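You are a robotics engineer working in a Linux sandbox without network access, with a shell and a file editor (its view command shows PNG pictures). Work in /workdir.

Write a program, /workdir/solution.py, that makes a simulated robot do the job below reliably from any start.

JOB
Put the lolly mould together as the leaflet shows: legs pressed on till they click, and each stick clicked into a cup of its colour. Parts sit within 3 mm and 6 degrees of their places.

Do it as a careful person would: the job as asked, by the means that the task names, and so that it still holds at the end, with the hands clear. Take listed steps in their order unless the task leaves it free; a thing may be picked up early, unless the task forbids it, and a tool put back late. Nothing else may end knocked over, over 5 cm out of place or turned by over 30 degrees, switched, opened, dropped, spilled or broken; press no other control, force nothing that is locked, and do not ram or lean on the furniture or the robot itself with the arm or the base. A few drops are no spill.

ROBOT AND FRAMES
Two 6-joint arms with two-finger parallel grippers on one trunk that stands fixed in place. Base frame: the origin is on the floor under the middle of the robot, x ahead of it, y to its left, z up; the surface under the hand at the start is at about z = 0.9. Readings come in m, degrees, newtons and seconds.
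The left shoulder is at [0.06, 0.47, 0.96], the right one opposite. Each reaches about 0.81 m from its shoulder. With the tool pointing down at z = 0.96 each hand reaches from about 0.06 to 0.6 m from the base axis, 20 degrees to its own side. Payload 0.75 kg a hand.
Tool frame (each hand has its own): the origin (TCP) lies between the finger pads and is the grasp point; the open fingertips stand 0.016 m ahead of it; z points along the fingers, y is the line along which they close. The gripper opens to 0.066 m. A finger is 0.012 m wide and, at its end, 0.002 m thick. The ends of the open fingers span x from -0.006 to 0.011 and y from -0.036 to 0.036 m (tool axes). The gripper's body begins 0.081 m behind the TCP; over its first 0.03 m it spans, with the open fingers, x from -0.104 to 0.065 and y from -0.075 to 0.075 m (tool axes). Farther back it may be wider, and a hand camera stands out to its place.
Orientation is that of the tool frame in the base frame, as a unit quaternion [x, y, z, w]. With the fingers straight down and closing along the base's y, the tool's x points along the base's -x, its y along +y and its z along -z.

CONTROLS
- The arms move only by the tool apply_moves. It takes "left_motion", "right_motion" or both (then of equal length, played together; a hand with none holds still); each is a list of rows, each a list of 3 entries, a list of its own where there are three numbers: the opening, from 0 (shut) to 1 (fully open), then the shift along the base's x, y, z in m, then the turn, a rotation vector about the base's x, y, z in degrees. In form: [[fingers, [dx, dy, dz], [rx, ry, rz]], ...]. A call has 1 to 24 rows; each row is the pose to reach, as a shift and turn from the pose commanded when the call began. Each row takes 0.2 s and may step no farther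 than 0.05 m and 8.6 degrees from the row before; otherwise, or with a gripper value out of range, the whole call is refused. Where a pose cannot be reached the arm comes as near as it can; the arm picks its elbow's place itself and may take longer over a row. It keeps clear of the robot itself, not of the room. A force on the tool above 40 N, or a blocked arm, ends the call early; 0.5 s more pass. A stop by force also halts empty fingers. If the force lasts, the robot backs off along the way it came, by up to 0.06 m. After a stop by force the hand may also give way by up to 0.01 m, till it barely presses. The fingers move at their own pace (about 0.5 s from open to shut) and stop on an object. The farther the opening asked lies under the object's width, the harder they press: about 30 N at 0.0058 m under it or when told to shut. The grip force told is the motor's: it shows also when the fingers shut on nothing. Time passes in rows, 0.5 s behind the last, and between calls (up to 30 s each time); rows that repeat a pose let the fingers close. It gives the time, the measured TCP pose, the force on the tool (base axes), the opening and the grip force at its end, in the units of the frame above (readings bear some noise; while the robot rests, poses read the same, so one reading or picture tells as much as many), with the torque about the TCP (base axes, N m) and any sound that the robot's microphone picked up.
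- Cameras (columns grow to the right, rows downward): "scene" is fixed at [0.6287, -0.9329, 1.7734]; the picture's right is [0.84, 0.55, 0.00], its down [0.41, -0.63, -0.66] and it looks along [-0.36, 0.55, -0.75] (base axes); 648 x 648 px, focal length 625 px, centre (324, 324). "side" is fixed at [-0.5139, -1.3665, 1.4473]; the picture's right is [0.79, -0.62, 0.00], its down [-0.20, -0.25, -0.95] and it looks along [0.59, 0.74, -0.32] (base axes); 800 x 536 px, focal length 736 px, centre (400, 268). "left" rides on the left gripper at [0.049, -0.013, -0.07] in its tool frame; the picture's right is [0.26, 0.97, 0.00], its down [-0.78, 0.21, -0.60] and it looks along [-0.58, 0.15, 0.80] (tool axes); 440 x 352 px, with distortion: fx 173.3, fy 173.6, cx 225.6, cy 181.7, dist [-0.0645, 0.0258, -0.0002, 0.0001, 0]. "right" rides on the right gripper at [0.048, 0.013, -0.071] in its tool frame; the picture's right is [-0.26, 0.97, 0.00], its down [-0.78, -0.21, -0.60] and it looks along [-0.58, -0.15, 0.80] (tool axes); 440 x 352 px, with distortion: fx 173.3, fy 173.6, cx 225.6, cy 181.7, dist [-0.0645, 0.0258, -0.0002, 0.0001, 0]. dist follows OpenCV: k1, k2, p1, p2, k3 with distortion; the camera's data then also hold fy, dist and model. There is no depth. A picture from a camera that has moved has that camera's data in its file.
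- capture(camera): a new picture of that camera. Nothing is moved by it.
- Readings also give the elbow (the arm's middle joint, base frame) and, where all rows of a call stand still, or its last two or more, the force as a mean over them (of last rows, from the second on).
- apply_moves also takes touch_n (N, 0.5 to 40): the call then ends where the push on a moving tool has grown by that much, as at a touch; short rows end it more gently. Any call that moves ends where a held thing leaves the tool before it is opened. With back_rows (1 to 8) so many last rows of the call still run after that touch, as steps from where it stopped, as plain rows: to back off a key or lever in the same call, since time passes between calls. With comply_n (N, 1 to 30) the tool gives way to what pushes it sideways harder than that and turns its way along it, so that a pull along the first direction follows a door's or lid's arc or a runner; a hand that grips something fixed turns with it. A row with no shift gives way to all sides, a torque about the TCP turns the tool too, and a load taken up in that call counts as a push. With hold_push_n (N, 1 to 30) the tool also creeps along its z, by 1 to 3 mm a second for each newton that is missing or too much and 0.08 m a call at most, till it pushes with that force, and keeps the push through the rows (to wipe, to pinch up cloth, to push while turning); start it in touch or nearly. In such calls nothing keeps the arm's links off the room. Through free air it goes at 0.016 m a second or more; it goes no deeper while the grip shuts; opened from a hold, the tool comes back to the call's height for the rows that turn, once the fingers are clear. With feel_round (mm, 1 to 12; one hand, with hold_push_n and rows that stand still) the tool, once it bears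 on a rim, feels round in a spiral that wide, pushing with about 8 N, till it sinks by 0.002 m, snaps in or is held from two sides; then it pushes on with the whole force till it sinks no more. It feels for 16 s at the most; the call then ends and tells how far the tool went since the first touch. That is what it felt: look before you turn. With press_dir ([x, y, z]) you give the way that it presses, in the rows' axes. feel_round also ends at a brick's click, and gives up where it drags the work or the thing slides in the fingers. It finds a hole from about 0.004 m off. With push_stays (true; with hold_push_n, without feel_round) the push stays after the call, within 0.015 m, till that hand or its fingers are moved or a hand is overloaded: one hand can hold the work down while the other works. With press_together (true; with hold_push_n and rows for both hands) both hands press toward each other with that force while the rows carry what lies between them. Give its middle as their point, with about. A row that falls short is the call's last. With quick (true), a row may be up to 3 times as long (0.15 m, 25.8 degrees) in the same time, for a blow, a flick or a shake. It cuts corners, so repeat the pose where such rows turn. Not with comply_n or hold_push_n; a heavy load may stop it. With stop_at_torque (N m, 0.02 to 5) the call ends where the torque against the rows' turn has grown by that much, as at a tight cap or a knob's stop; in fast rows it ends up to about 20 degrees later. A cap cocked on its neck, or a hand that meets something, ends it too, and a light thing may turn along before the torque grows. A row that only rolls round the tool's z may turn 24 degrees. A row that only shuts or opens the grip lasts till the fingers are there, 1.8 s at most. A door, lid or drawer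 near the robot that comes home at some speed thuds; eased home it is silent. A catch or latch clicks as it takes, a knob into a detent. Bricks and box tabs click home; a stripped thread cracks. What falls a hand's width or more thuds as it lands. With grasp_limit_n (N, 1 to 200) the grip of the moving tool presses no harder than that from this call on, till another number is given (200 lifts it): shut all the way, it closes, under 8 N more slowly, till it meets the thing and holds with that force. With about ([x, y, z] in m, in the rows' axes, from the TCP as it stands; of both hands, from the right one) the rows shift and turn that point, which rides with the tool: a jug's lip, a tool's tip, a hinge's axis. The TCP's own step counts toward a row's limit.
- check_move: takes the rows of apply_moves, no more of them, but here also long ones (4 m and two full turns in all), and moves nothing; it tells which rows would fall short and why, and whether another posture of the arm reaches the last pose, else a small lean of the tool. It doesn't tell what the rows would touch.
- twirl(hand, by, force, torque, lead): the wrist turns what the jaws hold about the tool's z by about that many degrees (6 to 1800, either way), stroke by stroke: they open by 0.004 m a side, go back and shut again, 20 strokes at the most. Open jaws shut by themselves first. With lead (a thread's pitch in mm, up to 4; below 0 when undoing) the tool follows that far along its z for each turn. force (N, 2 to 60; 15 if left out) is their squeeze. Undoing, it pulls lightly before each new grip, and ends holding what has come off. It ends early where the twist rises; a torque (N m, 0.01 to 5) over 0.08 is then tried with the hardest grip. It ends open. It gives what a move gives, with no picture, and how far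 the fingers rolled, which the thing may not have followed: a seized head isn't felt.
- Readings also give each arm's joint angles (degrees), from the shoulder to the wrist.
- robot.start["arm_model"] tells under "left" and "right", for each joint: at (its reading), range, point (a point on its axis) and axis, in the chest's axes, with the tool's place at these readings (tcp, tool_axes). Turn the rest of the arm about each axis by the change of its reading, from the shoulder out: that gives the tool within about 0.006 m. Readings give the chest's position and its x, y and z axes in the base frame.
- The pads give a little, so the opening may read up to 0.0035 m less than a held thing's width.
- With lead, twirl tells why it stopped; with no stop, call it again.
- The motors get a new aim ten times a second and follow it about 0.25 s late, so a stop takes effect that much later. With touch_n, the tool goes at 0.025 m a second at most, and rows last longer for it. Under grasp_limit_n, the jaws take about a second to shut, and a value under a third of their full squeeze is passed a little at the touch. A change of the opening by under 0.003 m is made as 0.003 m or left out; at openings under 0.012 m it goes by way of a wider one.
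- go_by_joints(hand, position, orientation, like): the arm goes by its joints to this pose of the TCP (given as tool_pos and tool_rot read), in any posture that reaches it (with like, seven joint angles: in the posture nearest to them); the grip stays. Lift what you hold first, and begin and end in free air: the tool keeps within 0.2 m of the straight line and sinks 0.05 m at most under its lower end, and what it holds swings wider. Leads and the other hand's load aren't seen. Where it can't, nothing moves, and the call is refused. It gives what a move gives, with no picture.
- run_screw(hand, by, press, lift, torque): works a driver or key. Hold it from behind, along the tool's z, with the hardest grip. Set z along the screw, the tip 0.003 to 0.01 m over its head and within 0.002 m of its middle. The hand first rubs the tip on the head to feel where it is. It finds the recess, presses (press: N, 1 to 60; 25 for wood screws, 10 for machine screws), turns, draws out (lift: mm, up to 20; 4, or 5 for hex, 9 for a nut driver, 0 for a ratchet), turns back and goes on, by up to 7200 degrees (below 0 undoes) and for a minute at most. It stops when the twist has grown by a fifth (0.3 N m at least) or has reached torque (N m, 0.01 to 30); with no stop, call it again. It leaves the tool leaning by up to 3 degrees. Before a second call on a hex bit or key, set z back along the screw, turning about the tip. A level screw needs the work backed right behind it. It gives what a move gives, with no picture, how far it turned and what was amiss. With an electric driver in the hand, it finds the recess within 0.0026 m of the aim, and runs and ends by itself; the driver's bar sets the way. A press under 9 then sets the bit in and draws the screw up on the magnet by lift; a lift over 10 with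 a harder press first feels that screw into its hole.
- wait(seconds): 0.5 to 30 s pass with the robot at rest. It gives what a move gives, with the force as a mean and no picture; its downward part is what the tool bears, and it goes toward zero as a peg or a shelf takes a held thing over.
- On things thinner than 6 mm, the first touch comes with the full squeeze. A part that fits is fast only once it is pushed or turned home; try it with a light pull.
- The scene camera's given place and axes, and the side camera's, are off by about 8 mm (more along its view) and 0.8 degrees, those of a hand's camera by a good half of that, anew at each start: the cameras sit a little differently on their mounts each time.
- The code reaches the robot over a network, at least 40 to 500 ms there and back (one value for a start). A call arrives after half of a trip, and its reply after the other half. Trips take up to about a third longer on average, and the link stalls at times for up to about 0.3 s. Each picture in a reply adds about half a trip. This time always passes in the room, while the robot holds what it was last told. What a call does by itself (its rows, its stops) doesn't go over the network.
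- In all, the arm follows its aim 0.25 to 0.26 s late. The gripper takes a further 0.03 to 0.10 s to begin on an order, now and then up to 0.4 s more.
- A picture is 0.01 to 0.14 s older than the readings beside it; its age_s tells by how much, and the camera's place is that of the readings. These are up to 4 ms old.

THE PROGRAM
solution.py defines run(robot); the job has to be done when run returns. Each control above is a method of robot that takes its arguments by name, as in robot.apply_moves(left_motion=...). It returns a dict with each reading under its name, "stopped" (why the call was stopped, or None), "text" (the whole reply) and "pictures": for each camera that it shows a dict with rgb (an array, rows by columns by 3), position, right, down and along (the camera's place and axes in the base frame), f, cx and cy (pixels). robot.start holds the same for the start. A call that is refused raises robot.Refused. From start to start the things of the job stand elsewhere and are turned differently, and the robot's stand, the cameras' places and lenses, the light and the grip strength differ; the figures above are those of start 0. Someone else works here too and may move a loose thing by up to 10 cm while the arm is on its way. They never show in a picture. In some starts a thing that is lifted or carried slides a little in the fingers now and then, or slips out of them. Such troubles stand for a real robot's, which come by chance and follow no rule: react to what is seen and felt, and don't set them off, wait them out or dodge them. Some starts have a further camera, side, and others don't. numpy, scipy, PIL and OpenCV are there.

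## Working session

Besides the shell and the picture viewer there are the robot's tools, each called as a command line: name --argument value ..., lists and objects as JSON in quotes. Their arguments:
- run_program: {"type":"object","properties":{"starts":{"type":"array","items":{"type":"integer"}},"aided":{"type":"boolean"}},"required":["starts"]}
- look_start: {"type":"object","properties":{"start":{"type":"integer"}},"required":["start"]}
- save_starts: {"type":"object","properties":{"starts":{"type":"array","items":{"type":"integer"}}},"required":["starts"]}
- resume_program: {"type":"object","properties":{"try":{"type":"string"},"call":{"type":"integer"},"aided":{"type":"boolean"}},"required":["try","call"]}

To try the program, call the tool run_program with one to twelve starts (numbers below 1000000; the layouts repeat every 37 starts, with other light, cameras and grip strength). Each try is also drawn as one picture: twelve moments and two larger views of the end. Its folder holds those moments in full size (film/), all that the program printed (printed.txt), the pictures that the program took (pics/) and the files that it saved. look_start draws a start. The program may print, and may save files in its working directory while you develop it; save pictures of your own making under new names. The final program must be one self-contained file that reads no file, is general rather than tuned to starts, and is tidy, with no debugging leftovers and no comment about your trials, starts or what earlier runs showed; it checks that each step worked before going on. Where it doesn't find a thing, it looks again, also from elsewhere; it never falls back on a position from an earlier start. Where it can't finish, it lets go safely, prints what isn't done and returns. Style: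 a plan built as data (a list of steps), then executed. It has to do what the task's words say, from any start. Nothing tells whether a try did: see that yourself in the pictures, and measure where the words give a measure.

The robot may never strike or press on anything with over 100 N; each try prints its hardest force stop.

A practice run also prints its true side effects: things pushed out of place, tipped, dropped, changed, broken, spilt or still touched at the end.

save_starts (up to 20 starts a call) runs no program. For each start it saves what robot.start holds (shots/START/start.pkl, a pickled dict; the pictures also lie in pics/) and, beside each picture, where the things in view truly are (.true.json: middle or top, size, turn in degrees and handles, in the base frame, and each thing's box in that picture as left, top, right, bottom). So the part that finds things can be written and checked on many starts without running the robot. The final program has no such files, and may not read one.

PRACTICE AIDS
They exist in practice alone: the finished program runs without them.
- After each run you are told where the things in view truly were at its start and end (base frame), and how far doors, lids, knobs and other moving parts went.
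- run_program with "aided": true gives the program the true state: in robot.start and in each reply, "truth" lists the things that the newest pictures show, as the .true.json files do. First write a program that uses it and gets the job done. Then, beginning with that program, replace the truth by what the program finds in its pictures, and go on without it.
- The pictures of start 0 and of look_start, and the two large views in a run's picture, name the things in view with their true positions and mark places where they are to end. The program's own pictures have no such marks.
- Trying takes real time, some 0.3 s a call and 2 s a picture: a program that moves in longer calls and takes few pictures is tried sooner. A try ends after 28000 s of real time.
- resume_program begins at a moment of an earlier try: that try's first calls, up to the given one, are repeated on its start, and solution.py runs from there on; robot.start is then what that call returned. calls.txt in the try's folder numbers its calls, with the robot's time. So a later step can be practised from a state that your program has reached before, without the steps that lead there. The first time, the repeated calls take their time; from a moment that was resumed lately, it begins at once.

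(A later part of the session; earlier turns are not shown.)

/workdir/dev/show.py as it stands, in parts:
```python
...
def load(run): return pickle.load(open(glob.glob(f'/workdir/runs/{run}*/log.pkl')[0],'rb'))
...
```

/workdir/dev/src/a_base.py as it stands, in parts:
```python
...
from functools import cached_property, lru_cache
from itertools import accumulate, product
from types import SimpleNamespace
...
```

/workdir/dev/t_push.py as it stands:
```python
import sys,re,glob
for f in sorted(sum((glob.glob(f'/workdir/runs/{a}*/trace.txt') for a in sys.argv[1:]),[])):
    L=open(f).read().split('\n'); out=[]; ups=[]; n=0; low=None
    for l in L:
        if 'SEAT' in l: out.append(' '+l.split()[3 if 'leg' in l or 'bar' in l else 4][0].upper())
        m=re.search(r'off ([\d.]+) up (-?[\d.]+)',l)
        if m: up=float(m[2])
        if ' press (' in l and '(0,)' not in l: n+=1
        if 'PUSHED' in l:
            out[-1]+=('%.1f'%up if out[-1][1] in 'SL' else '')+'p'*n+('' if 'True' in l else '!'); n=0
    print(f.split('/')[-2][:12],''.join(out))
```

```bash
cd /workdir/dev; sed -i 's/from itertools import accumulate, product/from itertools import accumulate, product, takewhile/' src/a_base.py; python3 build.py; time (python3 mock.py 32 31 23 > /tmp/a.txt 2>&1 & python3 mock.py 18 14 26 > /tmp/b.txt 2>&1; wait); cat /tmp/a.txt /tmp/b.txt
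```

```text
2142 lines
32 cpu 73 calls 288 pics 84 robot 676 s []
31 cpu 77 calls 219 pics 70 robot 491 s []
23 cpu 106 calls 246 pics 76 robot 562 s []
18 cpu 105 calls 247 pics 76 robot 553 s []
14 cpu 102 calls 273 pics 82 robot 619 s []
26 cpu 129 calls 251 pics 76 robot 564 s []
real	5m36.816s
user	9m46.256s
sys	0m2.241s
```

run_program --starts '[45,47,52,53,54,56,61,65,72,68,69,64]' --aided true

```text
start 45: the program ran to its end; ended at 826 s after 376 calls; force stops 0; side effects: none; picture: runs/016_start45/film.png
truly, at the start (base frame, m): mould stand middle [0.423, -0.196, 0.908], turned -86.0 degrees; holder bar middle [0.344, 0.233, 0.919], turned -90.0 degrees; lolly cup middle [0.465, 0.264, 0.943], turned -90.0 degrees; lolly cup middle [0.466, 0.084, 0.943], turned -90.0 degrees; lolly cup middle [0.464, 0.384, 0.943], turned -90.0 degrees; lolly cup middle [0.536, 0.208, 0.939], turned -171.0 degrees; lolly cup middle [0.465, 0.324, 0.943], turned -90.0 degrees; lolly cup middle [0.466, 0.144, 0.943], turned -90.0 degrees; stand leg middle [0.34, 0.424, 0.955], turned -90.0 degrees; stand leg middle [0.342, 0.042, 0.955], turned -90.0 degrees; lolly stick middle [0.406, 0.144, 0.951], turned -90.0 degrees; lolly stick middle [0.405, 0.324, 0.951], turned -90.0 degrees; lolly stick middle [0.405, 0.204, 0.951], turned -90.0 degrees; lolly stick middle [0.404, 0.384, 0.951], turned -90.0 degrees; lolly stick middle [0.306, -0.086, 0.92], turned -66.0 degrees; lolly stick middle [0.405, 0.264, 0.951], turned -90.0 degrees
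truly, at the end (base frame, m): mould stand middle [0.421, -0.193, 0.908], turned -87.0 degrees; holder bar middle [0.421, -0.192, 0.991], turned -86.0 degrees; lolly cup middle [0.421, -0.213, 0.971], turned -117.0 degrees; lolly cup middle [0.417, -0.125, 0.971], turned 20.0 degrees; lolly cup middle [0.42, -0.17, 0.971], turned -147.0 degrees; lolly cup middle [0.415, -0.083, 0.971], turned 151.0 degrees; lolly cup middle [0.426, -0.257, 0.971], turned -101.0 degrees; lolly cup middle [0.428, -0.301, 0.971], turned -161.0 degrees; stand leg middle [0.412, -0.047, 0.953], turned -102.0 degrees; stand leg middle [0.429, -0.339, 0.953], turned 138.0 degrees; lolly stick middle [0.415, -0.083, 1.006], turned -102.0 degrees; lolly stick middle [0.426, -0.257, 1.006], turned 108.0 degrees; lolly stick middle [0.428, -0.301, 1.006], turned 109.0 degrees; lolly stick middle [0.421, -0.213, 1.006], turned -101.0 degrees; lolly stick middle [0.417, -0.125, 1.006], turned 80.0 degrees; lolly stick middle [0.42, -0.17, 1.006], turned 123.0 degrees
The mould is put together.
calls 376 robot s 825.5 real s 1722

start 47: the program ran to its end; ended at 887 s after 431 calls; force stops 0; side effects: none; picture: runs/016_start47/film.png
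truly, at the start (base frame, m): mould stand middle [0.377, -0.241, 0.908], turned -91.0 degrees; holder bar middle [0.291, 0.177, 0.919], turned -88.0 degrees; lolly cup middle [0.411, 0.212, 0.943], turned -88.0 degrees; lolly cup middle [0.418, 0.032, 0.943], turned -88.0 degrees; lolly cup middle [0.406, 0.332, 0.943], turned -88.0 degrees; lolly cup middle [0.413, 0.152, 0.943], turned -88.0 degrees; lolly cup middle [0.487, 0.148, 0.939], turned -125.0 degrees; lolly cup middle [0.415, 0.092, 0.943], turned -88.0 degrees; stand leg middle [0.281, 0.368, 0.955], turned -88.0 degrees; stand leg middle [0.295, -0.014, 0.955], turned -88.0 degrees; lolly stick middle [0.261, -0.229, 0.921], turned -15.0 degrees; lolly stick middle [0.348, 0.269, 0.951], turned -88.0 degrees; lolly stick middle [0.353, 0.149, 0.951], turned -88.0 degrees; lolly stick middle [0.346, 0.329, 0.951], turned -88.0 degrees; lolly stick middle [0.269, -0.111, 0.921], turned -51.0 degrees; lolly stick middle [0.351, 0.209, 0.951], turned -88.0 degrees
truly, at the end (base frame, m): mould stand middle [0.381, -0.227, 0.908], turned -94.0 degrees; holder bar middle [0.381, -0.226, 0.991], turned -94.0 degrees; lolly cup middle [0.38, -0.248, 0.971], turned -94.0 degrees; lolly cup middle [0.386, -0.16, 0.971], turned -93.0 degrees; lolly cup middle [0.382, -0.203, 0.971], turned -106.0 degrees; lolly cup middle [0.389, -0.115, 0.971], turned -121.0 degrees; lolly cup middle [0.377, -0.291, 0.971], turned 95.0 degrees; lolly cup middle [0.371, -0.335, 0.971], turned -117.0 degrees; stand leg middle [0.392, -0.081, 0.953], turned -76.0 degrees; stand leg middle [0.37, -0.372, 0.953], turned 131.0 degrees; lolly stick middle [0.389, -0.115, 1.006], turned -69.0 degrees; lolly stick middle [0.347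, 0.27, 0.951], turned -87.0 degrees; lolly stick middle [0.371, -0.335, 1.006], turned -111.0 degrees; lolly stick middle [0.38, -0.248, 1.006], turned -109.0 degrees; lolly stick middle [0.377, -0.291, 1.006], turned -21.0 degrees; lolly stick middle [0.382, -0.203, 1.006], turned -109.0 degrees
yellow cup at 66 mm: the yellow cup has slid in the fingers
yellow cup at 66 mm: the yellow cup does not go in
pink stick at -110 mm: a pose is out of the left arm's reach
yellow stick at -66 mm: the yellow stick is not where it was
yellow stick at -66 mm: no free way for the left arm
yellow stick at -66 mm: no free way for the left arm
yellow stick at -66 mm: no free way for the left arm
yellow stick at -66 mm: no free way for the left arm
yellow stick at -66 mm: no free way for the left arm
yellow stick at -66 mm: no free way for the left arm
yellow stick at -66 mm: no free way for the left arm
Not done: yellow stick at -66 mm
calls 431 robot s 886.6 real s 2195

start 52: the program ran to its end; ended at 899 s after 387 calls; force stops 0; side effects: none; picture: runs/016_start52/film.png
truly, at the start (base frame, m): mould stand middle [0.373, -0.18, 0.908], turned -90.0 degrees; holder bar middle [0.306, 0.22, 0.919], turned -90.0 degrees; lolly cup middle [0.427, 0.25, 0.943], turned -90.0 degrees; lolly cup middle [0.427, 0.07, 0.943], turned -90.0 degrees; lolly cup middle [0.427, 0.37, 0.943], turned -90.0 degrees; lolly cup middle [0.427, 0.19, 0.943], turned -90.0 degrees; lolly cup middle [0.427, 0.31, 0.943], turned -90.0 degrees; lolly cup middle [0.487, 0.212, 0.939], turned -91.0 degrees; stand leg middle [0.303, 0.411, 0.955], turned -90.0 degrees; stand leg middle [0.303, 0.029, 0.955], turned -90.0 degrees; lolly stick middle [0.236, 0.016,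 0.92], turned -116.0 degrees; lolly stick middle [0.367, 0.31, 0.951], turned -90.0 degrees; lolly stick middle [0.367, 0.19, 0.951], turned -90.0 degrees; lolly stick middle [0.367, 0.37, 0.951], turned -90.0 degrees; lolly stick middle [0.274, -0.052, 0.92], turned 180.0 degrees; lolly stick middle [0.367, 0.25, 0.951], turned -90.0 degrees
truly, at the end (base frame, m): mould stand middle [0.373, -0.177, 0.908], turned -90.0 degrees; holder bar middle [0.374, -0.176, 0.991], turned -90.0 degrees; lolly cup middle [0.374, -0.197, 0.971], turned -124.0 degrees; lolly cup middle [0.375, -0.109, 0.971], turned -62.0 degrees; lolly cup middle [0.373, -0.154, 0.971], turned -137.0 degrees; lolly cup middle [0.376, -0.065, 0.971], turned -113.0 degrees; lolly cup middle [0.374, -0.241, 0.971], turned -107.0 degrees; lolly cup middle [0.372, -0.285, 0.971], turned -150.0 degrees; stand leg middle [0.374, -0.031, 0.953], turned -106.0 degrees; stand leg middle [0.373, -0.323, 0.953], turned 135.0 degrees; lolly stick middle [0.376, -0.065, 1.006], turned 60.0 degrees; lolly stick middle [0.374, -0.241, 1.006], turned 105.0 degrees; lolly stick middle [0.372, -0.285, 1.006], turned -120.0 degrees; lolly stick middle [0.374, -0.197, 1.006], turned -106.0 degrees; lolly stick middle [0.375, -0.109, 1.006], turned 44.0 degrees; lolly stick middle [0.373, -0.154, 1.006], turned 135.0 degrees
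The mould is put together.
calls 387 robot s 899.0 real s 1955

start 53: the program ran to its end; ended at 871 s after 381 calls; force stops 0; side effects: none; picture: runs/016_start53/film.png
truly, at the start (base frame, m): mould stand middle [0.42, -0.24, 0.908], turned -90.0 degrees; holder bar middle [0.356, 0.17, 0.919], turned -90.0 degrees; lolly cup middle [0.477, 0.2, 0.943], turned -90.0 degrees; lolly cup middle [0.477, 0.02, 0.943], turned -90.0 degrees; lolly cup middle [0.477, 0.32, 0.943], turned -90.0 degrees; lolly cup middle [0.477, 0.14, 0.943], turned -90.0 degrees; lolly cup middle [0.477, 0.26, 0.943], turned -90.0 degrees; lolly cup middle [0.477, 0.08, 0.943], turned -90.0 degrees; stand leg middle [0.353, 0.361, 0.955], turned -90.0 degrees; stand leg middle [0.353, -0.021, 0.955], turned -90.0 degrees; lolly stick middle [0.417, 0.08, 0.951], turned -90.0 degrees; lolly stick middle [0.417, 0.26, 0.951], turned -90.0 degrees; lolly stick middle [0.417, 0.14, 0.951], turned -90.0 degrees; lolly stick middle [0.417, 0.32, 0.951], turned -90.0 degrees; lolly stick middle [0.307, -0.228, 0.92], turned 68.0 degrees; lolly stick middle [0.417, 0.2, 0.951], turned -90.0 degrees
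truly, at the end (base frame, m): mould stand middle [0.42, -0.238, 0.908], turned -91.0 degrees; holder bar middle [0.421, -0.237, 0.991], turned -91.0 degrees; lolly cup middle [0.421, -0.258, 0.971], turned -120.0 degrees; lolly cup middle [0.423, -0.17, 0.971], turned -74.0 degrees; lolly cup middle [0.422, -0.215, 0.971], turned -104.0 degrees; lolly cup middle [0.423, -0.126, 0.971], turned -119.0 degrees; lolly cup middle [0.421, -0.302, 0.971], turned -105.0 degrees; lolly cup middle [0.419, -0.346, 0.971], turned -136.0 degrees; stand leg middle [0.422, -0.092, 0.953], turned 164.0 degrees; stand leg middle [0.418, -0.384, 0.953], turned 134.0 degrees; lolly stick middle [0.423, -0.126, 1.006], turned -106.0 degrees; lolly stick middle [0.421, -0.302, 1.006], turned 104.0 degrees; lolly stick middle [0.419, -0.346, 1.006], turned -136.0 degrees; lolly stick middle [0.421, -0.258, 1.006], turned -106.0 degrees; lolly stick middle [0.423, -0.17, 1.006], turned 119.0 degrees; lolly stick middle [0.422, -0.215, 1.006], turned 118.0 degrees
The mould is put together.
calls 381 robot s 870.8 real s 1872

start 54: the program ran to its end; ended at 868 s after 385 calls; force stops 0; side effects: none; picture: runs/016_start54/film.png
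truly, at the start (base frame, m): mould stand middle [0.425, -0.178, 0.908], turned -93.0 degrees; holder bar middle [0.341, 0.232, 0.919], turned -92.0 degrees; lolly cup middle [0.533, 0.212, 0.939], turned 175.0 degrees; lolly cup middle [0.457, 0.078, 0.943], turned -92.0 degrees; lolly cup middle [0.467, 0.377, 0.943], turned -92.0 degrees; lolly cup middle [0.461, 0.198, 0.943], turned -92.0 degrees; lolly cup middle [0.465, 0.318, 0.943], turned -92.0 degrees; lolly cup middle [0.459, 0.138, 0.943], turned -92.0 degrees; stand leg middle [0.344, 0.423, 0.955], turned -92.0 degrees; stand leg middle [0.331, 0.041, 0.955], turned -92.0 degrees; lolly stick middle [0.399, 0.14, 0.951], turned -92.0 degrees; lolly stick middle [0.405, 0.32, 0.951], turned -92.0 degrees; lolly stick middle [0.401, 0.2, 0.951], turned -92.0 degrees; lolly stick middle [0.407, 0.379, 0.951], turned -92.0 degrees; lolly stick middle [0.397, 0.08, 0.951], turned -92.0 degrees; lolly stick middle [0.403, 0.26, 0.951], turned -92.0 degrees
truly, at the end (base frame, m): mould stand middle [0.43, -0.179, 0.908], turned -93.0 degrees; holder bar middle [0.43, -0.179, 0.991], turned -93.0 degrees; lolly cup middle [0.429, -0.201, 0.971], turned 142.0 degrees; lolly cup middle [0.434, -0.112, 0.971], turned -138.0 degrees; lolly cup middle [0.432, -0.157, 0.971], turned -152.0 degrees; lolly cup middle [0.435, -0.07, 0.971], turned -135.0 degrees; lolly cup middle [0.426, -0.244, 0.971], turned -155.0 degrees; lolly cup middle [0.425, -0.288, 0.971], turned -154.0 degrees; stand leg middle [0.437, -0.033, 0.953], turned -109.0 degrees; stand leg middle [0.422, -0.325, 0.953], turned 133.0 degrees; lolly stick middle [0.435, -0.07, 1.006], turned -92.0 degrees; lolly stick middle [0.426, -0.244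, 1.006], turned 101.0 degrees; lolly stick middle [0.425, -0.288, 1.006], turned 132.0 degrees; lolly stick middle [0.429, -0.201, 1.006], turned -109.0 degrees; lolly stick middle [0.434, -0.112, 1.006], turned -108.0 degrees; lolly stick middle [0.432, -0.157, 1.006], turned 132.0 degrees
The mould is put together.
calls 385 robot s 867.7 real s 1860

start 56: the program ran to its end; ended at 753 s after 345 calls; force stops 0; side effects: none; picture: runs/016_start56/film.png
truly, at the start (base frame, m): mould stand middle [0.337, -0.213, 0.908], turned -89.0 degrees; holder bar middle [0.286, 0.222, 0.919], turned -89.0 degrees; lolly cup middle [0.407, 0.253, 0.943], turned -89.0 degrees; lolly cup middle [0.409, 0.073, 0.943], turned -89.0 degrees; lolly cup middle [0.405, 0.373, 0.943], turned -89.0 degrees; lolly cup middle [0.407, 0.193, 0.943], turned -89.0 degrees; lolly cup middle [0.406, 0.313, 0.943], turned -89.0 degrees; lolly cup middle [0.256, -0.135, 0.939], turned -96.0 degrees; stand leg middle [0.281, 0.413, 0.955], turned -89.0 degrees; stand leg middle [0.285, 0.031, 0.955], turned -89.0 degrees; lolly stick middle [0.348, 0.132, 0.951], turned -89.0 degrees; lolly stick middle [0.346, 0.312, 0.951], turned -89.0 degrees; lolly stick middle [0.347, 0.192, 0.951], turned -89.0 degrees; lolly stick middle [0.345, 0.372, 0.951], turned -89.0 degrees; lolly stick middle [0.349, 0.072, 0.951], turned -89.0 degrees; lolly stick middle [0.347, 0.252, 0.951], turned -89.0 degrees
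truly, at the end (base frame, m): mould stand middle [0.338, -0.207, 0.908], turned -89.0 degrees; holder bar middle [0.339, -0.206, 0.991], turned -89.0 degrees; lolly cup middle [0.34, -0.228, 0.971], turned -120.0 degrees; lolly cup middle [0.339, -0.14, 0.971], turned -119.0 degrees; lolly cup middle [0.339, -0.185, 0.971], turned -134.0 degrees; lolly cup middle [0.337, -0.095, 0.971], turned -120.0 degrees; lolly cup middle [0.34, -0.271, 0.971], turned -105.0 degrees; lolly cup middle [0.341, -0.316, 0.971], turned -126.0 degrees; stand leg middle [0.336, -0.061, 0.953], turned -90.0 degrees; stand leg middle [0.34, -0.353, 0.953], turned 121.0 degrees; lolly stick middle [0.337, -0.095, 1.006], turned -119.0 degrees; lolly stick middle [0.34, -0.271, 1.006], turned 150.0 degrees; lolly stick middle [0.341, -0.316, 1.006], turned -119.0 degrees; lolly stick middle [0.34, -0.228, 1.006], turned -105.0 degrees; lolly stick middle [0.339, -0.14, 1.006], turned -104.0 degrees; lolly stick middle [0.339, -0.185, 1.006], turned 136.0 degrees
The mould is put together.
calls 345 robot s 752.6 real s 1687

start 61: the program ran to its end; ended at 726 s after 344 calls; force stops 0; side effects: none; picture: runs/016_start61/film.png
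truly, at the start (base frame, m): mould stand middle [0.47, -0.29, 0.908], turned -90.0 degrees; holder bar middle [0.406, 0.12, 0.919], turned -90.0 degrees; lolly cup middle [0.527, 0.15, 0.943], turned -90.0 degrees; lolly cup middle [0.527, -0.03, 0.943], turned -90.0 degrees; lolly cup middle [0.527, 0.27, 0.943], turned -90.0 degrees; lolly cup middle [0.527, 0.09, 0.943], turned -90.0 degrees; lolly cup middle [0.527, 0.21, 0.943], turned -90.0 degrees; lolly cup middle [0.527, 0.03, 0.943], turned -90.0 degrees; stand leg middle [0.403, 0.311, 0.955], turned -90.0 degrees; stand leg middle [0.403, -0.071, 0.955], turned -90.0 degrees; lolly stick middle [0.467, 0.03, 0.951], turned -90.0 degrees; lolly stick middle [0.467, 0.21, 0.951], turned -90.0 degrees; lolly stick middle [0.467, 0.09, 0.951], turned -90.0 degrees; lolly stick middle [0.467, 0.27, 0.951], turned -90.0 degrees; lolly stick middle [0.37, -0.129, 0.92], turned -150.0 degrees; lolly stick middle [0.467, 0.15, 0.951], turned -90.0 degrees
truly, at the end (base frame, m): mould stand middle [0.473, -0.285, 0.908], turned -91.0 degrees; holder bar middle [0.474, -0.284, 0.991], turned -91.0 degrees; lolly cup middle [0.473, -0.305, 0.971], turned -107.0 degrees; lolly cup middle [0.474, -0.218, 0.971], turned -62.0 degrees; lolly cup middle [0.474, -0.262, 0.971], turned -121.0 degrees; lolly cup middle [0.476, -0.174, 0.971], turned -90.0 degrees; lolly cup middle [0.474, -0.35, 0.971], turned -135.0 degrees; lolly cup middle [0.474, -0.393, 0.971], turned -165.0 degrees; stand leg middle [0.475, -0.139, 0.953], turned -151.0 degrees; stand leg middle [0.471, -0.431, 0.953], turned 150.0 degrees; lolly stick middle [0.476, -0.174, 1.006], turned -90.0 degrees; lolly stick middle [0.474, -0.35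, 1.006], turned 103.0 degrees; lolly stick middle [0.474, -0.393, 1.006], turned -135.0 degrees; lolly stick middle [0.473, -0.305, 1.006], turned -105.0 degrees; lolly stick middle [0.474, -0.218, 1.006], turned 30.0 degrees; lolly stick middle [0.474, -0.262, 1.006], turned 119.0 degrees
The mould is put together.
calls 344 robot s 726.4 real s 1598

start 65: the program ran to its end; ended at 787 s after 378 calls; force stops 0; side effects: none; picture: runs/016_start65/film.png
truly, at the start (base frame, m): mould stand middle [0.382, -0.24, 0.908], turned -93.0 degrees; holder bar middle [0.297, 0.181, 0.919], turned -88.0 degrees; lolly cup middle [0.417, 0.215, 0.943], turned -88.0 degrees; lolly cup middle [0.489, 0.163, 0.939], turned 1.0 degrees; lolly cup middle [0.413, 0.335, 0.943], turned -88.0 degrees; lolly cup middle [0.419, 0.155, 0.943], turned -88.0 degrees; lolly cup middle [0.415, 0.275, 0.943], turned -88.0 degrees; lolly cup middle [0.421, 0.096, 0.943], turned -88.0 degrees; stand leg middle [0.287, 0.372, 0.955], turned -88.0 degrees; stand leg middle [0.3, -0.01, 0.955], turned -88.0 degrees; lolly stick middle [0.361, 0.093, 0.951], turned -88.0 degrees; lolly stick middle [0.355, 0.273, 0.951], turned -88.0 degrees; lolly stick middle [0.359, 0.153, 0.951], turned -88.0 degrees; lolly stick middle [0.353, 0.333, 0.951], turned -88.0 degrees; lolly stick middle [0.272, -0.098, 0.921], turned 129.0 degrees; lolly stick middle [0.357, 0.213, 0.951], turned -88.0 degrees
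truly, at the end (base frame, m): mould stand middle [0.386, -0.239, 0.908], turned -94.0 degrees; holder bar middle [0.387, -0.238, 0.991], turned -94.0 degrees; lolly cup middle [0.387, -0.259, 0.971], turned -112.0 degrees; lolly cup middle [0.391, -0.171, 0.971], turned -19.0 degrees; lolly cup middle [0.39, -0.215, 0.971], turned -122.0 degrees; lolly cup middle [0.394, -0.127, 0.971], turned -87.0 degrees; lolly cup middle [0.384, -0.303, 0.971], turned -77.0 degrees; lolly cup middle [0.381, -0.347, 0.971], turned -137.0 degrees; stand leg middle [0.396, -0.093, 0.953], turned -94.0 degrees; stand leg middle [0.377, -0.384, 0.953], turned 131.0 degrees; lolly stick middle [0.394, -0.127, 1.006], turned -93.0 degrees; lolly stick middle [0.384, -0.303, 1.006], turned 147.0 degrees; lolly stick middle [0.381, -0.347, 1.006], turned -123.0 degrees; lolly stick middle [0.387, -0.259, 1.006], turned -109.0 degrees; lolly stick middle [0.391, -0.171, 1.006], turned 39.0 degrees; lolly stick middle [0.39, -0.215, 1.006], turned 132.0 degrees
yellow stick at -66 mm: the yellow stick is not where it was
The mould is put together.
calls 378 robot s 787.0 real s 1872

start 72: the program ran to its end; ended at 818 s after 349 calls; force stops 0; side effects: none; picture: runs/016_start72/film.png
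truly, at the start (base frame, m): mould stand middle [0.366, -0.286, 0.908], turned -92.0 degrees; holder bar middle [0.306, 0.12, 0.919], turned -90.0 degrees; lolly cup middle [0.427, 0.15, 0.943], turned -90.0 degrees; lolly cup middle [0.427, -0.03, 0.943], turned -90.0 degrees; lolly cup middle [0.427, 0.27, 0.943], turned -90.0 degrees; lolly cup middle [0.427, 0.09, 0.943], turned -90.0 degrees; lolly cup middle [0.427, 0.21, 0.943], turned -90.0 degrees; lolly cup middle [0.484, 0.096, 0.939], turned -174.0 degrees; stand leg middle [0.303, 0.311, 0.955], turned -90.0 degrees; stand leg middle [0.303, -0.071, 0.955], turned -90.0 degrees; lolly stick middle [0.367, 0.03, 0.951], turned -90.0 degrees; lolly stick middle [0.367, 0.21, 0.951], turned -90.0 degrees; lolly stick middle [0.367, 0.09, 0.951], turned -90.0 degrees; lolly stick middle [0.367, 0.27, 0.951], turned -90.0 degrees; lolly stick middle [0.367, -0.03, 0.951], turned -90.0 degrees; lolly stick middle [0.367, 0.15, 0.951], turned -90.0 degrees
truly, at the end (base frame, m): mould stand middle [0.367, -0.287, 0.908], turned -92.0 degrees; holder bar middle [0.368, -0.286, 0.991], turned -92.0 degrees; lolly cup middle [0.367, -0.308, 0.971], turned -107.0 degrees; lolly cup middle [0.371, -0.221, 0.971], turned -91.0 degrees; lolly cup middle [0.37, -0.264, 0.971], turned -121.0 degrees; lolly cup middle [0.373, -0.177, 0.971], turned -119.0 degrees; lolly cup middle [0.367, -0.351, 0.971], turned -107.0 degrees; lolly cup middle [0.366, -0.396, 0.971], turned 144.0 degrees; stand leg middle [0.372, -0.141, 0.953], turned -107.0 degrees; stand leg middle [0.363, -0.433, 0.953], turned 133.0 degrees; lolly stick middle [0.373, -0.177, 1.006], turned -107.0 degrees; lolly stick middle [0.367,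 -0.351, 1.006], turned 148.0 degrees; lolly stick middle [0.366, -0.396, 1.006], turned -121.0 degrees; lolly stick middle [0.367, -0.308, 1.006], turned -107.0 degrees; lolly stick middle [0.371, -0.221, 1.006], turned -107.0 degrees; lolly stick middle [0.37, -0.264, 1.006], turned -106.0 degrees
The mould is put together.
calls 349 robot s 817.6 real s 1859

start 68: the program ran to its end; ended at 699 s after 340 calls; force stops 0; side effects: none; picture: runs/016_start68/film.png
truly, at the start (base frame, m): mould stand middle [0.377, -0.332, 0.908], turned -90.0 degrees; holder bar middle [0.287, 0.14, 0.919], turned -91.0 degrees; lolly cup middle [0.48, 0.108, 0.939], turned 105.0 degrees; lolly cup middle [0.405, -0.013, 0.943], turned -91.0 degrees; lolly cup middle [0.411, 0.287, 0.943], turned -91.0 degrees; lolly cup middle [0.408, 0.107, 0.943], turned -91.0 degrees; lolly cup middle [0.41, 0.227, 0.943], turned -91.0 degrees; lolly cup middle [0.28, -0.116, 0.939], turned -165.0 degrees; stand leg middle [0.288, 0.331, 0.955], turned -91.0 degrees; stand leg middle [0.28, -0.051, 0.955], turned -91.0 degrees; lolly stick middle [0.346, 0.049, 0.951], turned -91.0 degrees; lolly stick middle [0.35, 0.228, 0.951], turned -91.0 degrees; lolly stick middle [0.348, 0.109, 0.951], turned -91.0 degrees; lolly stick middle [0.351, 0.288, 0.951], turned -91.0 degrees; lolly stick middle [0.345, -0.011, 0.951], turned -91.0 degrees; lolly stick middle [0.349, 0.169, 0.951], turned -91.0 degrees
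truly, at the end (base frame, m): mould stand middle [0.376, -0.33, 0.908], turned -91.0 degrees; holder bar middle [0.377, -0.33, 0.991], turned -91.0 degrees; lolly cup middle [0.378, -0.221, 0.971], turned 45.0 degrees; lolly cup middle [0.378, -0.265, 0.971], turned -91.0 degrees; lolly cup middle [0.377, -0.308, 0.971], turned -96.0 degrees; lolly cup middle [0.378, -0.352, 0.971], turned -76.0 degrees; lolly cup middle [0.375, -0.397, 0.971], turned -129.0 degrees; lolly cup middle [0.376, -0.441, 0.971], turned 118.0 degrees; stand leg middle [0.378, -0.184, 0.953], turned 178.0 degrees; stand leg middle [0.374, -0.476, 0.953], turned -151.0 degrees; lolly stick middle [0.378, -0.221, 1.006], turned -121.0 degrees; lolly stick middle [0.375, -0.397, 1.006], turned 149.0 degrees; lolly stick middle [0.376, -0.441, 1.006], turned -165.0 degrees; lolly stick middle [0.378, -0.352, 1.006], turned -106.0 degrees; lolly stick middle [0.378, -0.265, 1.006], turned -121.0 degrees; lolly stick middle [0.377, -0.308, 1.006], turned -121.0 degrees
The mould is put together.
calls 340 robot s 699.0 real s 1666

start 69: the program ran to its end; ended at 1000 s after 420 calls; force stops 0; side effects: none; picture: runs/016_start69/film.png
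truly, at the start (base frame, m): mould stand middle [0.536, -0.145, 0.908], turned -88.0 degrees; holder bar middle [0.456, 0.27, 0.919], turned -90.0 degrees; lolly cup middle [0.577, 0.3, 0.943], turned -90.0 degrees; lolly cup middle [0.577, 0.12, 0.943], turned -90.0 degrees; lolly cup middle [0.577, 0.42, 0.943], turned -90.0 degrees; lolly cup middle [0.577, 0.24, 0.943], turned -90.0 degrees; lolly cup middle [0.577, 0.36, 0.943], turned -90.0 degrees; lolly cup middle [0.577, 0.18, 0.943], turned -90.0 degrees; stand leg middle [0.453, 0.461, 0.955], turned -90.0 degrees; stand leg middle [0.453, 0.079, 0.955], turned -90.0 degrees; lolly stick middle [0.517, 0.18, 0.951], turned -90.0 degrees; lolly stick middle [0.517, 0.36, 0.951], turned -90.0 degrees; lolly stick middle [0.517, 0.24, 0.951], turned -90.0 degrees; lolly stick middle [0.517, 0.42, 0.951], turned -90.0 degrees; lolly stick middle [0.422, -0.031, 0.92], turned -176.0 degrees; lolly stick middle [0.517, 0.3, 0.951], turned -90.0 degrees
truly, at the end (base frame, m): mould stand middle [0.539, -0.139, 0.908], turned -88.0 degrees; holder bar middle [0.539, -0.138, 0.991], turned -88.0 degrees; lolly cup middle [0.541, -0.159, 0.971], turned -118.0 degrees; lolly cup middle [0.536, -0.071, 0.971], turned -103.0 degrees; lolly cup middle [0.54, -0.116, 0.971], turned -149.0 degrees; lolly cup middle [0.535, -0.027, 0.971], turned -102.0 degrees; lolly cup middle [0.542, -0.203, 0.971], turned -134.0 degrees; lolly cup middle [0.543, -0.247, 0.971], turned -133.0 degrees; stand leg middle [0.534, 0.007, 0.953], turned -148.0 degrees; stand leg middle [0.543, -0.284, 0.953], turned 136.0 degrees; lolly stick middle [0.535, -0.027, 1.006], turned 91.0 degrees; lolly stick middle [0.542, -0.203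, 1.006], turned -162.0 degrees; lolly stick middle [0.543, -0.247, 1.006], turned 63.0 degrees; lolly stick middle [0.541, -0.159, 1.006], turned -118.0 degrees; lolly stick middle [0.536, -0.071, 1.006], turned 62.0 degrees; lolly stick middle [0.54, -0.116, 1.006], turned 62.0 degrees
The mould is put together.
calls 420 robot s 999.5 real s 2058

start 64: the program ran to its end; ended at 869 s after 402 calls; force stops 0; side effects: none; picture: runs/016_start64/film.png
truly, at the start (base frame, m): mould stand middle [0.38, -0.207, 0.908], turned -87.0 degrees; holder bar middle [0.306, 0.22, 0.919], turned -90.0 degrees; lolly cup middle [0.482, 0.186, 0.939], turned -5.0 degrees; lolly cup middle [0.427, 0.07, 0.943], turned -90.0 degrees; lolly cup middle [0.427, 0.37, 0.943], turned -90.0 degrees; lolly cup middle [0.427, 0.19, 0.943], turned -90.0 degrees; lolly cup middle [0.427, 0.31, 0.943], turned -90.0 degrees; lolly cup middle [0.427, 0.13, 0.943], turned -90.0 degrees; stand leg middle [0.303, 0.411, 0.955], turned -90.0 degrees; stand leg middle [0.303, 0.029, 0.955], turned -90.0 degrees; lolly stick middle [0.367, 0.13, 0.951], turned -90.0 degrees; lolly stick middle [0.367, 0.31, 0.951], turned -90.0 degrees; lolly stick middle [0.367, 0.19, 0.951], turned -90.0 degrees; lolly stick middle [0.367, 0.37, 0.951], turned -90.0 degrees; lolly stick middle [0.26, -0.189, 0.92], turned -101.0 degrees; lolly stick middle [0.367, 0.25, 0.951], turned -90.0 degrees
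truly, at the end (base frame, m): mould stand middle [0.378, -0.204, 0.908], turned -87.0 degrees; holder bar middle [0.379, -0.205, 0.991], turned -86.0 degrees; lolly cup middle [0.371, -0.095, 0.971], turned -45.0 degrees; lolly cup middle [0.375, -0.139, 0.971], turned -85.0 degrees; lolly cup middle [0.377, -0.183, 0.971], turned -117.0 degrees; lolly cup middle [0.381, -0.228, 0.971], turned 165.0 degrees; lolly cup middle [0.382, -0.27, 0.971], turned -101.0 degrees; lolly cup middle [0.387, -0.316, 0.971], turned -146.0 degrees; stand leg middle [0.37, -0.058, 0.953], turned -103.0 degrees; stand leg middle [0.387, -0.35, 0.953], turned 138.0 degrees; lolly stick middle [0.371, -0.095, 1.006], turned -86.0 degrees; lolly stick middle [0.382, -0.27, 1.006], turned 109.0 degrees; lolly stick middle [0.387, -0.316, 1.006], turned -117.0 degrees; lolly stick middle [0.381, -0.228, 1.006], turned -102.0 degrees; lolly stick middle [0.375, -0.139, 1.006], turned 138.0 degrees; lolly stick middle [0.377, -0.183, 1.006], turned 124.0 degrees
pink cup at 22 mm: the pink cup is not seen in the fingers
yellow stick at -66 mm: the yellow stick is not where it was
yellow stick at -66 mm: the yellow stick has slid in the fingers
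The mould is put together.
calls 402 robot s 869.2 real s 1973
```

```bash
cd /workdir/dev; python3 t_push.py 016; f=../runs/016_start47/trace.txt; grep -n "FETCH\|FAILED" $f | sed -n '13,40p' | cut -c1-140
```

```text
016_start45  L5.6p L5.3p B C C C C C C S0.3p S0.8p S0.6p S0.6p S1.1p S1.2p
016_start47  L7.3pp L7.6pp B C C C C C!!!!!!!! C C C S0.3p S0.5p S S S S S S S1.0p S0.5p S1.2p
016_start52  L6.6pp L5.1p B C C C C C C S2.1p S1.0p S1.4p S1.9p S1.0p S0.8p
016_start53  L7.8pp L13.0!13.5!12.9!13.1!13.1!6.5p B C C C C C C S1.2p S1.2p S2.6p S1.6p S2.3p S2.0p
016_start54  L5.0p L7.8p B C C C C C C S0.0p S1.4p S1.7p S0.8p S1.0p S1.0p
016_start56  L12.0!8.5pp L6.7p B C C C C C C S1.4p S1.1p S1.6p S0.9p S0.9p S1.5p
016_start61  L5.7p L5.8p B C C C C C C S2.1p S1.4p S1.0p S1.4p S0.5p S0.9p
016_start64  L8.0pp L8.5pp B C C C C C C C S1.4p S0.7p S1.5p S0.3p S0.9p S2.6p
016_start65  L5.7p L5.8p B C C C C C C S1.7p S1.8p S2.0p S1.3p S0.8p S1.7
016_start68  L6.7pp L7.1pp B C C C C C C S1.3p S1.6p S0.8p S1.0p S0.3p S1.2p
016_start69  L9.3p L2.9p B C C C C C C S3.4!3.6!4.5!5.5!1.0p S1.9p S0.8p S0.6p S1.1p S0.5p
016_start72  L5.9pp L7.4pp B C C C C C C S1.2p S1.2p S1.8p S0.8p S1.5p S0.6p
352: 254   462 FETCH pink cup at 22 mm real 1245
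385: 281   516 FETCH pink stick at -110 mm real 1389
389: 286   533 !! FAILED a pose is out of the left arm's reach
390: 286   533 FETCH pink stick at -110 mm real 1423
420: 314   593 FETCH teal stick at 110 mm real 1575
443: 330   622 FETCH yellow stick at -66 mm real 1642
446: 333   634 !! FAILED the yellow stick is not where it was
451: 336   642 FETCH yellow stick at -66 mm real 1683
464: 351   683 !! FAILED no free way for the left arm
466: 352   686 FETCH yellow stick at -66 mm real 1771
468: 352   686 !! FAILED no free way for the left arm
470: 353   690 FETCH yellow stick at -66 mm real 1779
472: 353   690 !! FAILED no free way for the left arm
474: 354   694 FETCH yellow stick at -66 mm real 1787
476: 354   694 !! FAILED no free way for the left arm
478: 355   697 FETCH yellow stick at -66 mm real 1796
480: 355   697 !! FAILED no free way for the left arm
482: 356   701 FETCH yellow stick at -66 mm real 1804
484: 356   701 !! FAILED no free way for the left arm
486: 357   705 FETCH yellow stick at -66 mm real 1814
488: 357   705 !! FAILED no free way for the left arm
497: 364   726 FETCH yellow stick at 66 mm real 1868
526: 388   788 FETCH teal stick at -22 mm real 1990
548: 403   822 FETCH pink stick at 22 mm real 2057
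```

```bash
cd /workdir/dev; f=../runs/016_start47/trace.txt; sed -n '385,392p;443,468p;486,500p' $f | cut -c1-230
```

```text
 281   516 FETCH pink stick at -110 mm real 1389
 281   516  take left pink stick lean 125 w 6 [ 219.  -214.1  936.4]
 284   530    watch l stand 0.82/66/1.7 bar 0.89/27/1.8 stick 0.92/116/3.5 err [-1.4 -0.1  4.1] [ 1.4  3.7 -1.8] 
 286   533    watch l stand 0.79/141/1.7 bar 0.89/38/0.8 stick 0.86/125/1.4 err [-0.7 -0.7  3.6] [-2.1  1.9 -3.6] 
 286   533 !! FAILED a pose is out of the left arm's reach
 286   533 FETCH pink stick at -110 mm real 1423
 286   533  take left pink stick lean 107 w 6 [ 211.6 -245.4  939.3]
 288   543    watch l stand 0.79/94/1.0 bar 0.83/24/0.3 stick 0.95/119/1.1 err [-1.4  0.3  4.2] [ 3.5  5.2 -0.9] 
 330   622 FETCH yellow stick at -66 mm real 1642
 330   622  take left yellow stick lean 125 w 6 [240.9 -74.  936.1]
 333   634    watch l bar 0.89/27/0.4 stand 0.88/24/1.2 kit 0.00/10/0.0! stick 0.00/133/0.5! err [-1.7  0.6  3.5] [1.7 3.2 0.6] 
 333   634 !! FAILED the yellow stick is not where it was
 333   634  inspect right [ 269.6 -108.4  929.4]
 336   642    watch r stand 0.83/118/0.5 bar 0.88/52/1.6 kit 1.00/46/1.1 err [-1.5  1.9  2.1] [5.8 1.9 0.1] 
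 336   642    search ['yellow stick'] yellow stick (array([323.8, -28.3]), array([ 0.8, -0.5, -0.3]))
 336   642    missing [] []
 336   642 FETCH yellow stick at -66 mm real 1683
 336   642  take left yellow stick lean 125 w 6 [ 236.5 -123.6  936.4]
 339   657    watch l bar 0.96/23/0.3 stand 1.00/22/1.2 stick 0.85/130/2.0 err [-1.7  0.1  3.7] [1.2 3.8 0. ] 
 340   660    glide l miss [ 0.6  0.3 -1.7] [ 0.  -0.2  0.4] F [-3.9 11.2 -1.1]
 341   661    grip l gap 5.6 F [-3.6 10.8  0.6]
 342   663    glide l miss [ 0.8 -1.9  3.6] [-0.3 -0.   0.3] F [ 0.3 -1.2 -2.8]
 342   663  hand over
 345   672    watch l bar 0.00/10/0.0! stick 0.97/31/0.4 err [ 0.7 -1.6  2. ] [-8.  -1.8 -3.3]  held [-0.3  0.9 -0.4] [-0.3 -0.  -1.7]
 347   676    watch r kit 1.00/198/1.0 bar 0.95/37/1.1 stand 0.59/17/0.9! stick 1.00/58/1.5 err [-2.8 -0.8  2.4] [ 0.9  4.3 -3.7] 
 348   678    glide r miss [ 1.1 -0.8 -0.1] [-0.1 -0.  -0.2] F [2.5 2.8 3.8]
 349   679    grip r gap 13.5 F [-1.6 -1.9  0.7]
 350   681    grip l gap 20.5 F [ 0.7 -0.8  1.3]
 351   683    glide l miss [-1.3 -1.1 -0.4] [-0.2 -0.4 -0. ] F [-0.4 10.7  2.5]
 351   683 !! FAILED no free way for the left arm
 352   686    grip r gap 13.5 F [ 0.1 -0.1  1. ]
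 352   686 FETCH yellow stick at -66 mm real 1771
 352   686 SEAT yellow stick at -66 mm
 352   686 !! FAILED no free way for the left arm
 357   705 FETCH yellow stick at -66 mm real 1814
 357   705 SEAT yellow stick at -66 mm
 357   705 !! FAILED no free way for the left arm
 358   708    grip r gap 13.5 F [-0.8 -0.4  0.1]
 359   713    glide r miss [ 0.2 -0.1 -0.9] [ 0.1 -0.1 -0.1] F [0.9 1.4 3. ]
 360   715    grip r gap 28.7 F [-2.4 -2.7  0.6]
 361   717    glide r miss [-0.8 -0.1 -1.6] [0.2 0.3 0.1] F [-1.  -0.2 -5. ]
 361   717  inspect left [331.5  -1.3 929.5]
 364   726    watch l kit 0.99/233/0.5 stand 0.78/65/1.1 bar 0.92/25/1.1 err [-2.3 -0.5  3. ] [-0.2  3.6  0.7] 
 364   726    search ['yellow stick'] yellow stick (array([139.4,  77.4]), array([ 0.9, -0.1, -0.4]))
 364   726    missing [] []
 364   726 FETCH yellow stick at 66 mm real 1868
 364   726  take left yellow stick lean 90 w 6 [329.2  50.2 958.7]
 366   743    watch l kit 0.97/124/0.9 stand 0.72/75/1.0 bar 0.95/21/2.3 stick 0.94/112/2.9 err [-2.8 -0.2  2.9] [0.9 6.1 4.2] 
 367   746    glide l miss [-0.8  0.3 -0. ] [ 0.   0.3 -0. ] F [ 1.7 -0.6  2.6]
```

```bash
cd /workdir/dev; f=../runs/016_start47/trace.txt; n=$(grep -n "FETCH yellow cup at 66" $f | head -1 | cut -d: -f1); sed -n "$n,$((n+75))p" $f | cut -c1-200
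```

```text
 139   264 FETCH yellow cup at 66 mm real 672
 139   264  take left yellow cup lean 32 w 36 [488.9 149.  900.3]
 141   270    watch l kit 1.00/88/0.9 cup 0.99/79/2.6 err [-1.5  0.8  4.5] [ 2.2  2.  -0.8] 
 142   272    glide l miss [-0.5  1.4 -1.6] [-0.1  0.5  0.5] F [-5.8  4.3 -0.6]
 143   274    grip l gap 36.6 F [-6.9  3.8 -0.7]
 144   275    glide l miss [-0.3 -1.6  0.7] [-0.3  0.  -0.3] F [-0.7 -0.3 -5.6]
 144   275  set down [417.1  35.3 903.6]
 147   280    watch l kit 0.96/73/0.9 stand 0.74/54/1.2 cup 0.88/98/1.4 err [-1.2  1.2  4.3] [4.3 1.5 1.7]  held [ 0.4  2.  -0.2] [-0.5 -0.2 -3.6]
 147   280    off 5.3 up 29.8 tilt 2.3 [-4.6  2.6 29.8]
 148   281    glide l miss [ 0.6  0.4 -2.3] [ 0.  -0.1  0.2] F [ 7.  -8.6  1.4]
 148   281    off 0.8 up 27.7 tilt 0.1 [ 0.7  0.4 27.7]
 149   283    glide l miss [ 0.2 -0.2  1.9] [-0.1 -0.2 -0.4] F [1.3 0.1 3.5]
 150   285    grip l gap 49.8 F [ 2.5 -2.4  3.3]
 151   287    glide l miss [-0.2  1.   1.3] [-0.  -0.4  0.1] F [ 6.3 -6.3 -0.3]
 151   287  take right yellow cup lean 32 w 36 [417.6  35.1 903.6]
 154   295    watch r kit 0.91/80/0.5 cup 0.92/62/1.4 err [-2.4 -0.1  3.9] [-0.1  0.5 -0.4] 
 155   297    glide r miss [0.1 1.8 1.6] [ 0.4 -0.1  0.1] F [ -7.5 -10.1  -3.1]
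 156   298    grip r gap 37.0 F [-5.8 -7.7  0. ]
 157   300    glide r miss [-0.1  0.5 -0.9] [-0.  -0.   0.2] F [-2.6 -3.8 -4.9]
 157   300 SEAT yellow cup at 66 mm
 159   305    watch r bar 0.92/153/1.0 kit 1.00/55/1.8 stand 1.00/45/0.7 cup 0.87/103/1.9 err [-1.7 -2.1  3.9] [-5.3  1.9 -1. ]  held [ 2.2 -0.1 -1.4] [ 3.9  0.2 -1.6]
 159   305    off 6.0 up 81.1 tilt 2.8 [ 5.3 -2.9 81.1]
 160   307    glide r miss [-1.  -0.  -1.1] [0.1 0.3 0.1] F [-5.3 -1.1 -3.9]
 161   307    watch r bar 0.86/133/1.3 kit 1.00/51/1.0 stand 1.00/49/0.8 cup 0.86/103/0.8 err [-1.6 -2.2  3.8] [-5.8  1.8 -1.7]  held [ 2.1  0.  -1.3] [ 3.8  0.1 -1.5]
 161   307    off 1.7 up 74.4 tilt 0.5 [-1.7 -0.3 74.4]
 162   309    glide r miss [-0.1  0.4  1.1] [ 0.5 -0.1  0.4] F [1.9 0.8 3.7]
 163   309    watch r bar 0.58/97/3.7! stand 0.92/62/3.2 kit 1.00/20/1.0 cup 0.84/85/5.8 err [-1.2 -2.4  3.6] [-6.8 -0.6 -1.2]  held [-4.3  3.   2.6] [ -0.8  -0.3 -15.7]
 163   309 !! FAILED the yellow cup has slid in the fingers
 163   309    off 8.3 up 41.3 tilt 7.7 [-8.3 -0.7 41.3]
 164   312    glide r miss [-1.6  0.6  0.1] [-0.   0.1  0.4] F [-0.9 -0.7 -4.8]
 165   313    grip r gap 34.3 F [-0.4  0.3 -5.5]
 165   313 FETCH yellow cup at 66 mm real 783
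 165   313 SEAT yellow cup at 66 mm
 167   315    watch r bar 0.84/81/3.5 stand 1.00/45/1.5 cup 0.78/109/0.8 err [-0.7 -3.3  2.4] [-5.4 -6.6 -2.5]  held [ 0.2  0.  -0. ] [ 0.2  0.2 -0.4]
 167   315    off 4.3 up 77.6 tilt 0.3 [ 3.8 -2.  77.6]
 168   317    glide r miss [ 0.1 -0.6  0.5] [-0.1 -0.4 -0.1] F [7.3 0.3 2.7]
 168   317    off 0.9 up 75.5 tilt 0.4 [ 0.5 -0.7 75.5]
 169   319    glide r miss [-0.   0.6 -0.7] [-0.1  0.2 -0.2] F [1.4 0.2 3.8]
 170   319    watch r bar 0.74/73/1.1 cup 0.83/68/0.7 err [-0.4 -3.3  3. ] [-4.4 -7.6 -2. ]  held [0.1 0.1 0. ] [ 0.4  0.1 -0.4]
 170   319    off 0.7 up 23.6 tilt 0.3 [ 0.7 -0.2 23.6]
 171   322    glide r miss [ 2.4  2.3 11.7] [ 1.2 -1.  -0.8] F [-0.3 -3.8 19.2]
 171   322    off 5.2 up 13.5 tilt 1.6 [ 3.6  3.8 13.5]
 171   322   PUSHED cup False
 172   323    glide r miss [-1.3  0.3 -1.2] [0.1 0.2 0.1] F [-1.  -0.5 -5.5]
 173   323    watch r bar 0.82/72/2.3 stand 1.00/41/2.6 cup 0.89/66/0.5 err [-1.1 -3.4  3.5] [-3.7 -6.6 -0.9]  held [0.  0.9 0.1] [ 0.5  0.2 -0.5]
 173   323    off 3.3 up 22.3 tilt 1.4 [-3.3 -0.5 22.3]
 174   324    glide r miss [1.1 0.2 2. ] [-0.  -0.3 -0.4] F [6.5 1.9 1.6]
 174   324    off 1.4 up 27.0 tilt 0.3 [ 1.4  0.2 27. ]
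 175   326    glide r miss [ 1.6  0.9 10.3] [ 0.9 -1.  -0.4] F [-1.  -1.6 15.9]
 175   326    off 3.3 up 12.2 tilt 1.3 [ 2.7  2.  12.2]
 175   326   PUSHED cup False
 176   327    glide r miss [-1.3 -0.7 -0.3] [-0.2  0.2 -0.1] F [-0.2  0.2 -5.2]
 177   327    watch r bar 0.83/69/1.3 stand 1.00/41/2.0 cup 0.88/67/0.7 err [-1.2 -3.3  3.8] [-3.2 -6.1 -0.8]  held [-0.   2.6  0.2] [ 1.1  0.2 -0.5]
 177   327    off 4.9 up 23.8 tilt 2.0 [-1.9 -4.5 23.8]
 178   329    glide r miss [ 0.3 -0.1  1. ] [ 0.1 -0.3  0.1] F [6.5 3.3 1.7]
 178   329    off 0.7 up 26.0 tilt 0.3 [ 0.7 -0.  26. ]
 179   331    glide r miss [2.2 1.8 9.7] [ 0.9 -1.  -0.4] F [ 1.2 -1.8 14.6]
 179   331    off 4.4 up 11.5 tilt 1.4 [ 3.4  2.9 11.5]
 179   331   PUSHED cup False
 180   332    glide r miss [-1.6 -1.2 -0.9] [-0.3 -0.  -0.3] F [ 0.4  0.8 -5. ]
 181   332    watch r bar 0.87/55/2.0 stand 1.00/43/1.8 cup 0.90/68/0.5 err [-0.4 -3.2  3.5] [-4.6 -6.  -2.6]  held [0.  3.5 0.3] [ 1.5  0.2 -0.6]
 181   332    off 8.2 up 25.9 tilt 1.3 [-3.4 -7.4 25.9]
 182   334    glide r miss [ 0.  -0.6  0.2] [-0.  -0.2  0.1] F [-5.6 -2.3 -2.5]
 183   334    watch r bar 0.76/54/1.7 cup 0.88/69/0.7 err [-0.3 -3.2  3.4] [-4.4 -5.6 -2.9]  held [-0.1  3.6  0.3] [ 1.4  0.2 -0.6]
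 183   334    off 1.9 up 25.2 tilt 0.2 [-0.7 -1.8 25.2]
 184   336    glide r miss [ 3.8  2.9 11.2] [ 1.2 -1.2 -0.2] F [-0.1 -2.6 14.2]
 184   336    off 6.9 up 13.1 tilt 1.7 [ 5.3  4.4 13.1]
 184   336   PUSHED cup False
 185   337    glide r miss [0.  0.9 0.5] [-0.3  0.2  0.4] F [-0.1  0.7 -4.8]
 186   337    watch r bar 0.81/52/1.0 cup 0.83/67/0.2 err [-0.3 -3.2  3.5] [-4.6 -5.3 -3. ]  held [-0.1  3.5  0.4] [ 1.5  0.3 -0.7]
 186   337    off 4.5 up 25.8 tilt 0.3 [-0.5 -4.5 25.8]
 187   339    glide r miss [ 2.  -1.1  2.6] [ 0.3 -0.4 -0.5] F [7.5 0.5 1.7]
 187   339    off 2.5 up 27.6 tilt 0.5 [ 2.4 -0.7 27.6]
 188   341    glide r miss [ 2.8  3.1 11.6] [ 1.3 -1.1 -0.8] F [ 0.2 -4.2 15.8]
 188   341    off 6.1 up 13.5 tilt 1.7 [ 4.1  4.6 13.5]
 188   341   PUSHED cup False
```

```bash
cd /workdir/dev; cat show.py | head -50; python3 - <<'E'
from show import *
L=load('016_start47')
for e in L:
    if e['kind']=='capture' and e['n'] in (154,159,161,163,167,170):
        T=e['reply']['truth']
        print(e['n'],[(t['name'],t['centre'],t['tilt'],t['yaw']) for t in T if t['name'] in('holder bar',) or t['name']=='lolly cup' and t['centre'][2]>.975])
E
```

```text
"show.py RUN n1 n2 ... : overlays of the estimate after these capture calls"
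from lib import *
import sys
_here=os.path.dirname(os.path.abspath(__file__))
def load(run): return pickle.load(open(glob.glob(f'/workdir/runs/{run}*/log.pkl')[0],'rb'))
_h=open(_here+'/hook.py').read(); _NOW=[0,0]
exec(_h[_h.index('def _bodies'):_h.index('def _wrap')])
class Fake:
    class Refused(Exception): pass
    def __init__(s,d): s.start=d
def job_at(L,n,first=False):
    sts=[e['state'] for e in L if e['kind']=='state' and e['state']['n']>=n]; sts=[s for s in sts if s['n']==sts[0]['n']]
    job=Job(Fake(L[0]['reply'])); _restore(job,sts[0 if first else -1]); return job
def call(L,n): return next(e for e in L if e.get('n')==n)
def overlay(L,n,s=2,crop=None,bare=False):
    e=call(L,n); h=e['kw']['camera']; p=e['reply']['pictures'][h]; W=job_at(L,n,True).world; arm=W.arms[HANDS.index(h)]
    B=[] if bare else [b for b in W.bodies() if b.drawn and b.kind!='tool']
    im=draw(View(p),arm.camera,B,W.bodies(),s=s,rgb=p['rgb'])
    if crop: im=im[int(crop[1]*s):int(crop[3]*s),int(crop[0]*s):int(crop[2]*s)].copy()
    cv2.putText(im,str(n),(4,16),0,.55,(255,255,255),2); return im
if __name__=='__main__':
    kw=dict(a.split('=') for a in sys.argv[2:] if '=' in a); L=load(sys.argv[1])
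    ims=[overlay(L,int(n),float(kw.get('s',1.6)),eval(kw.get('crop','None')),'bare' in kw) for n in sys.argv[2:] if '=' not in n]
    cv2.imwrite('/workdir/v/a.png',tile(ims,int(kw.get('c',2))))
154 [('holder bar', [0.375, -0.24, 0.991], 0, -93.0)]
159 [('holder bar', [0.375, -0.24, 0.991], 0, -93.0), ('lolly cup', [0.377, -0.305, 1.052], 2, -144.0)]
161 [('holder bar', [0.375, -0.24, 0.991], 0, -93.0), ('lolly cup', [0.372, -0.303, 1.045], 1, -143.0)]
163 [('holder bar', [0.372, -0.239, 0.991], 0, -93.0), ('lolly cup', [0.368, -0.305, 1.012], 8, -142.0)]
167 [('holder bar', [0.371, -0.239, 0.991], 0, -94.0), ('lolly cup', [0.37, -0.304, 1.049], 1, -114.0)]
170 [('holder bar', [0.371, -0.239, 0.991], 0, -94.0), ('lolly cup', [0.367, -0.302, 0.995], 1, -115.0)]
```

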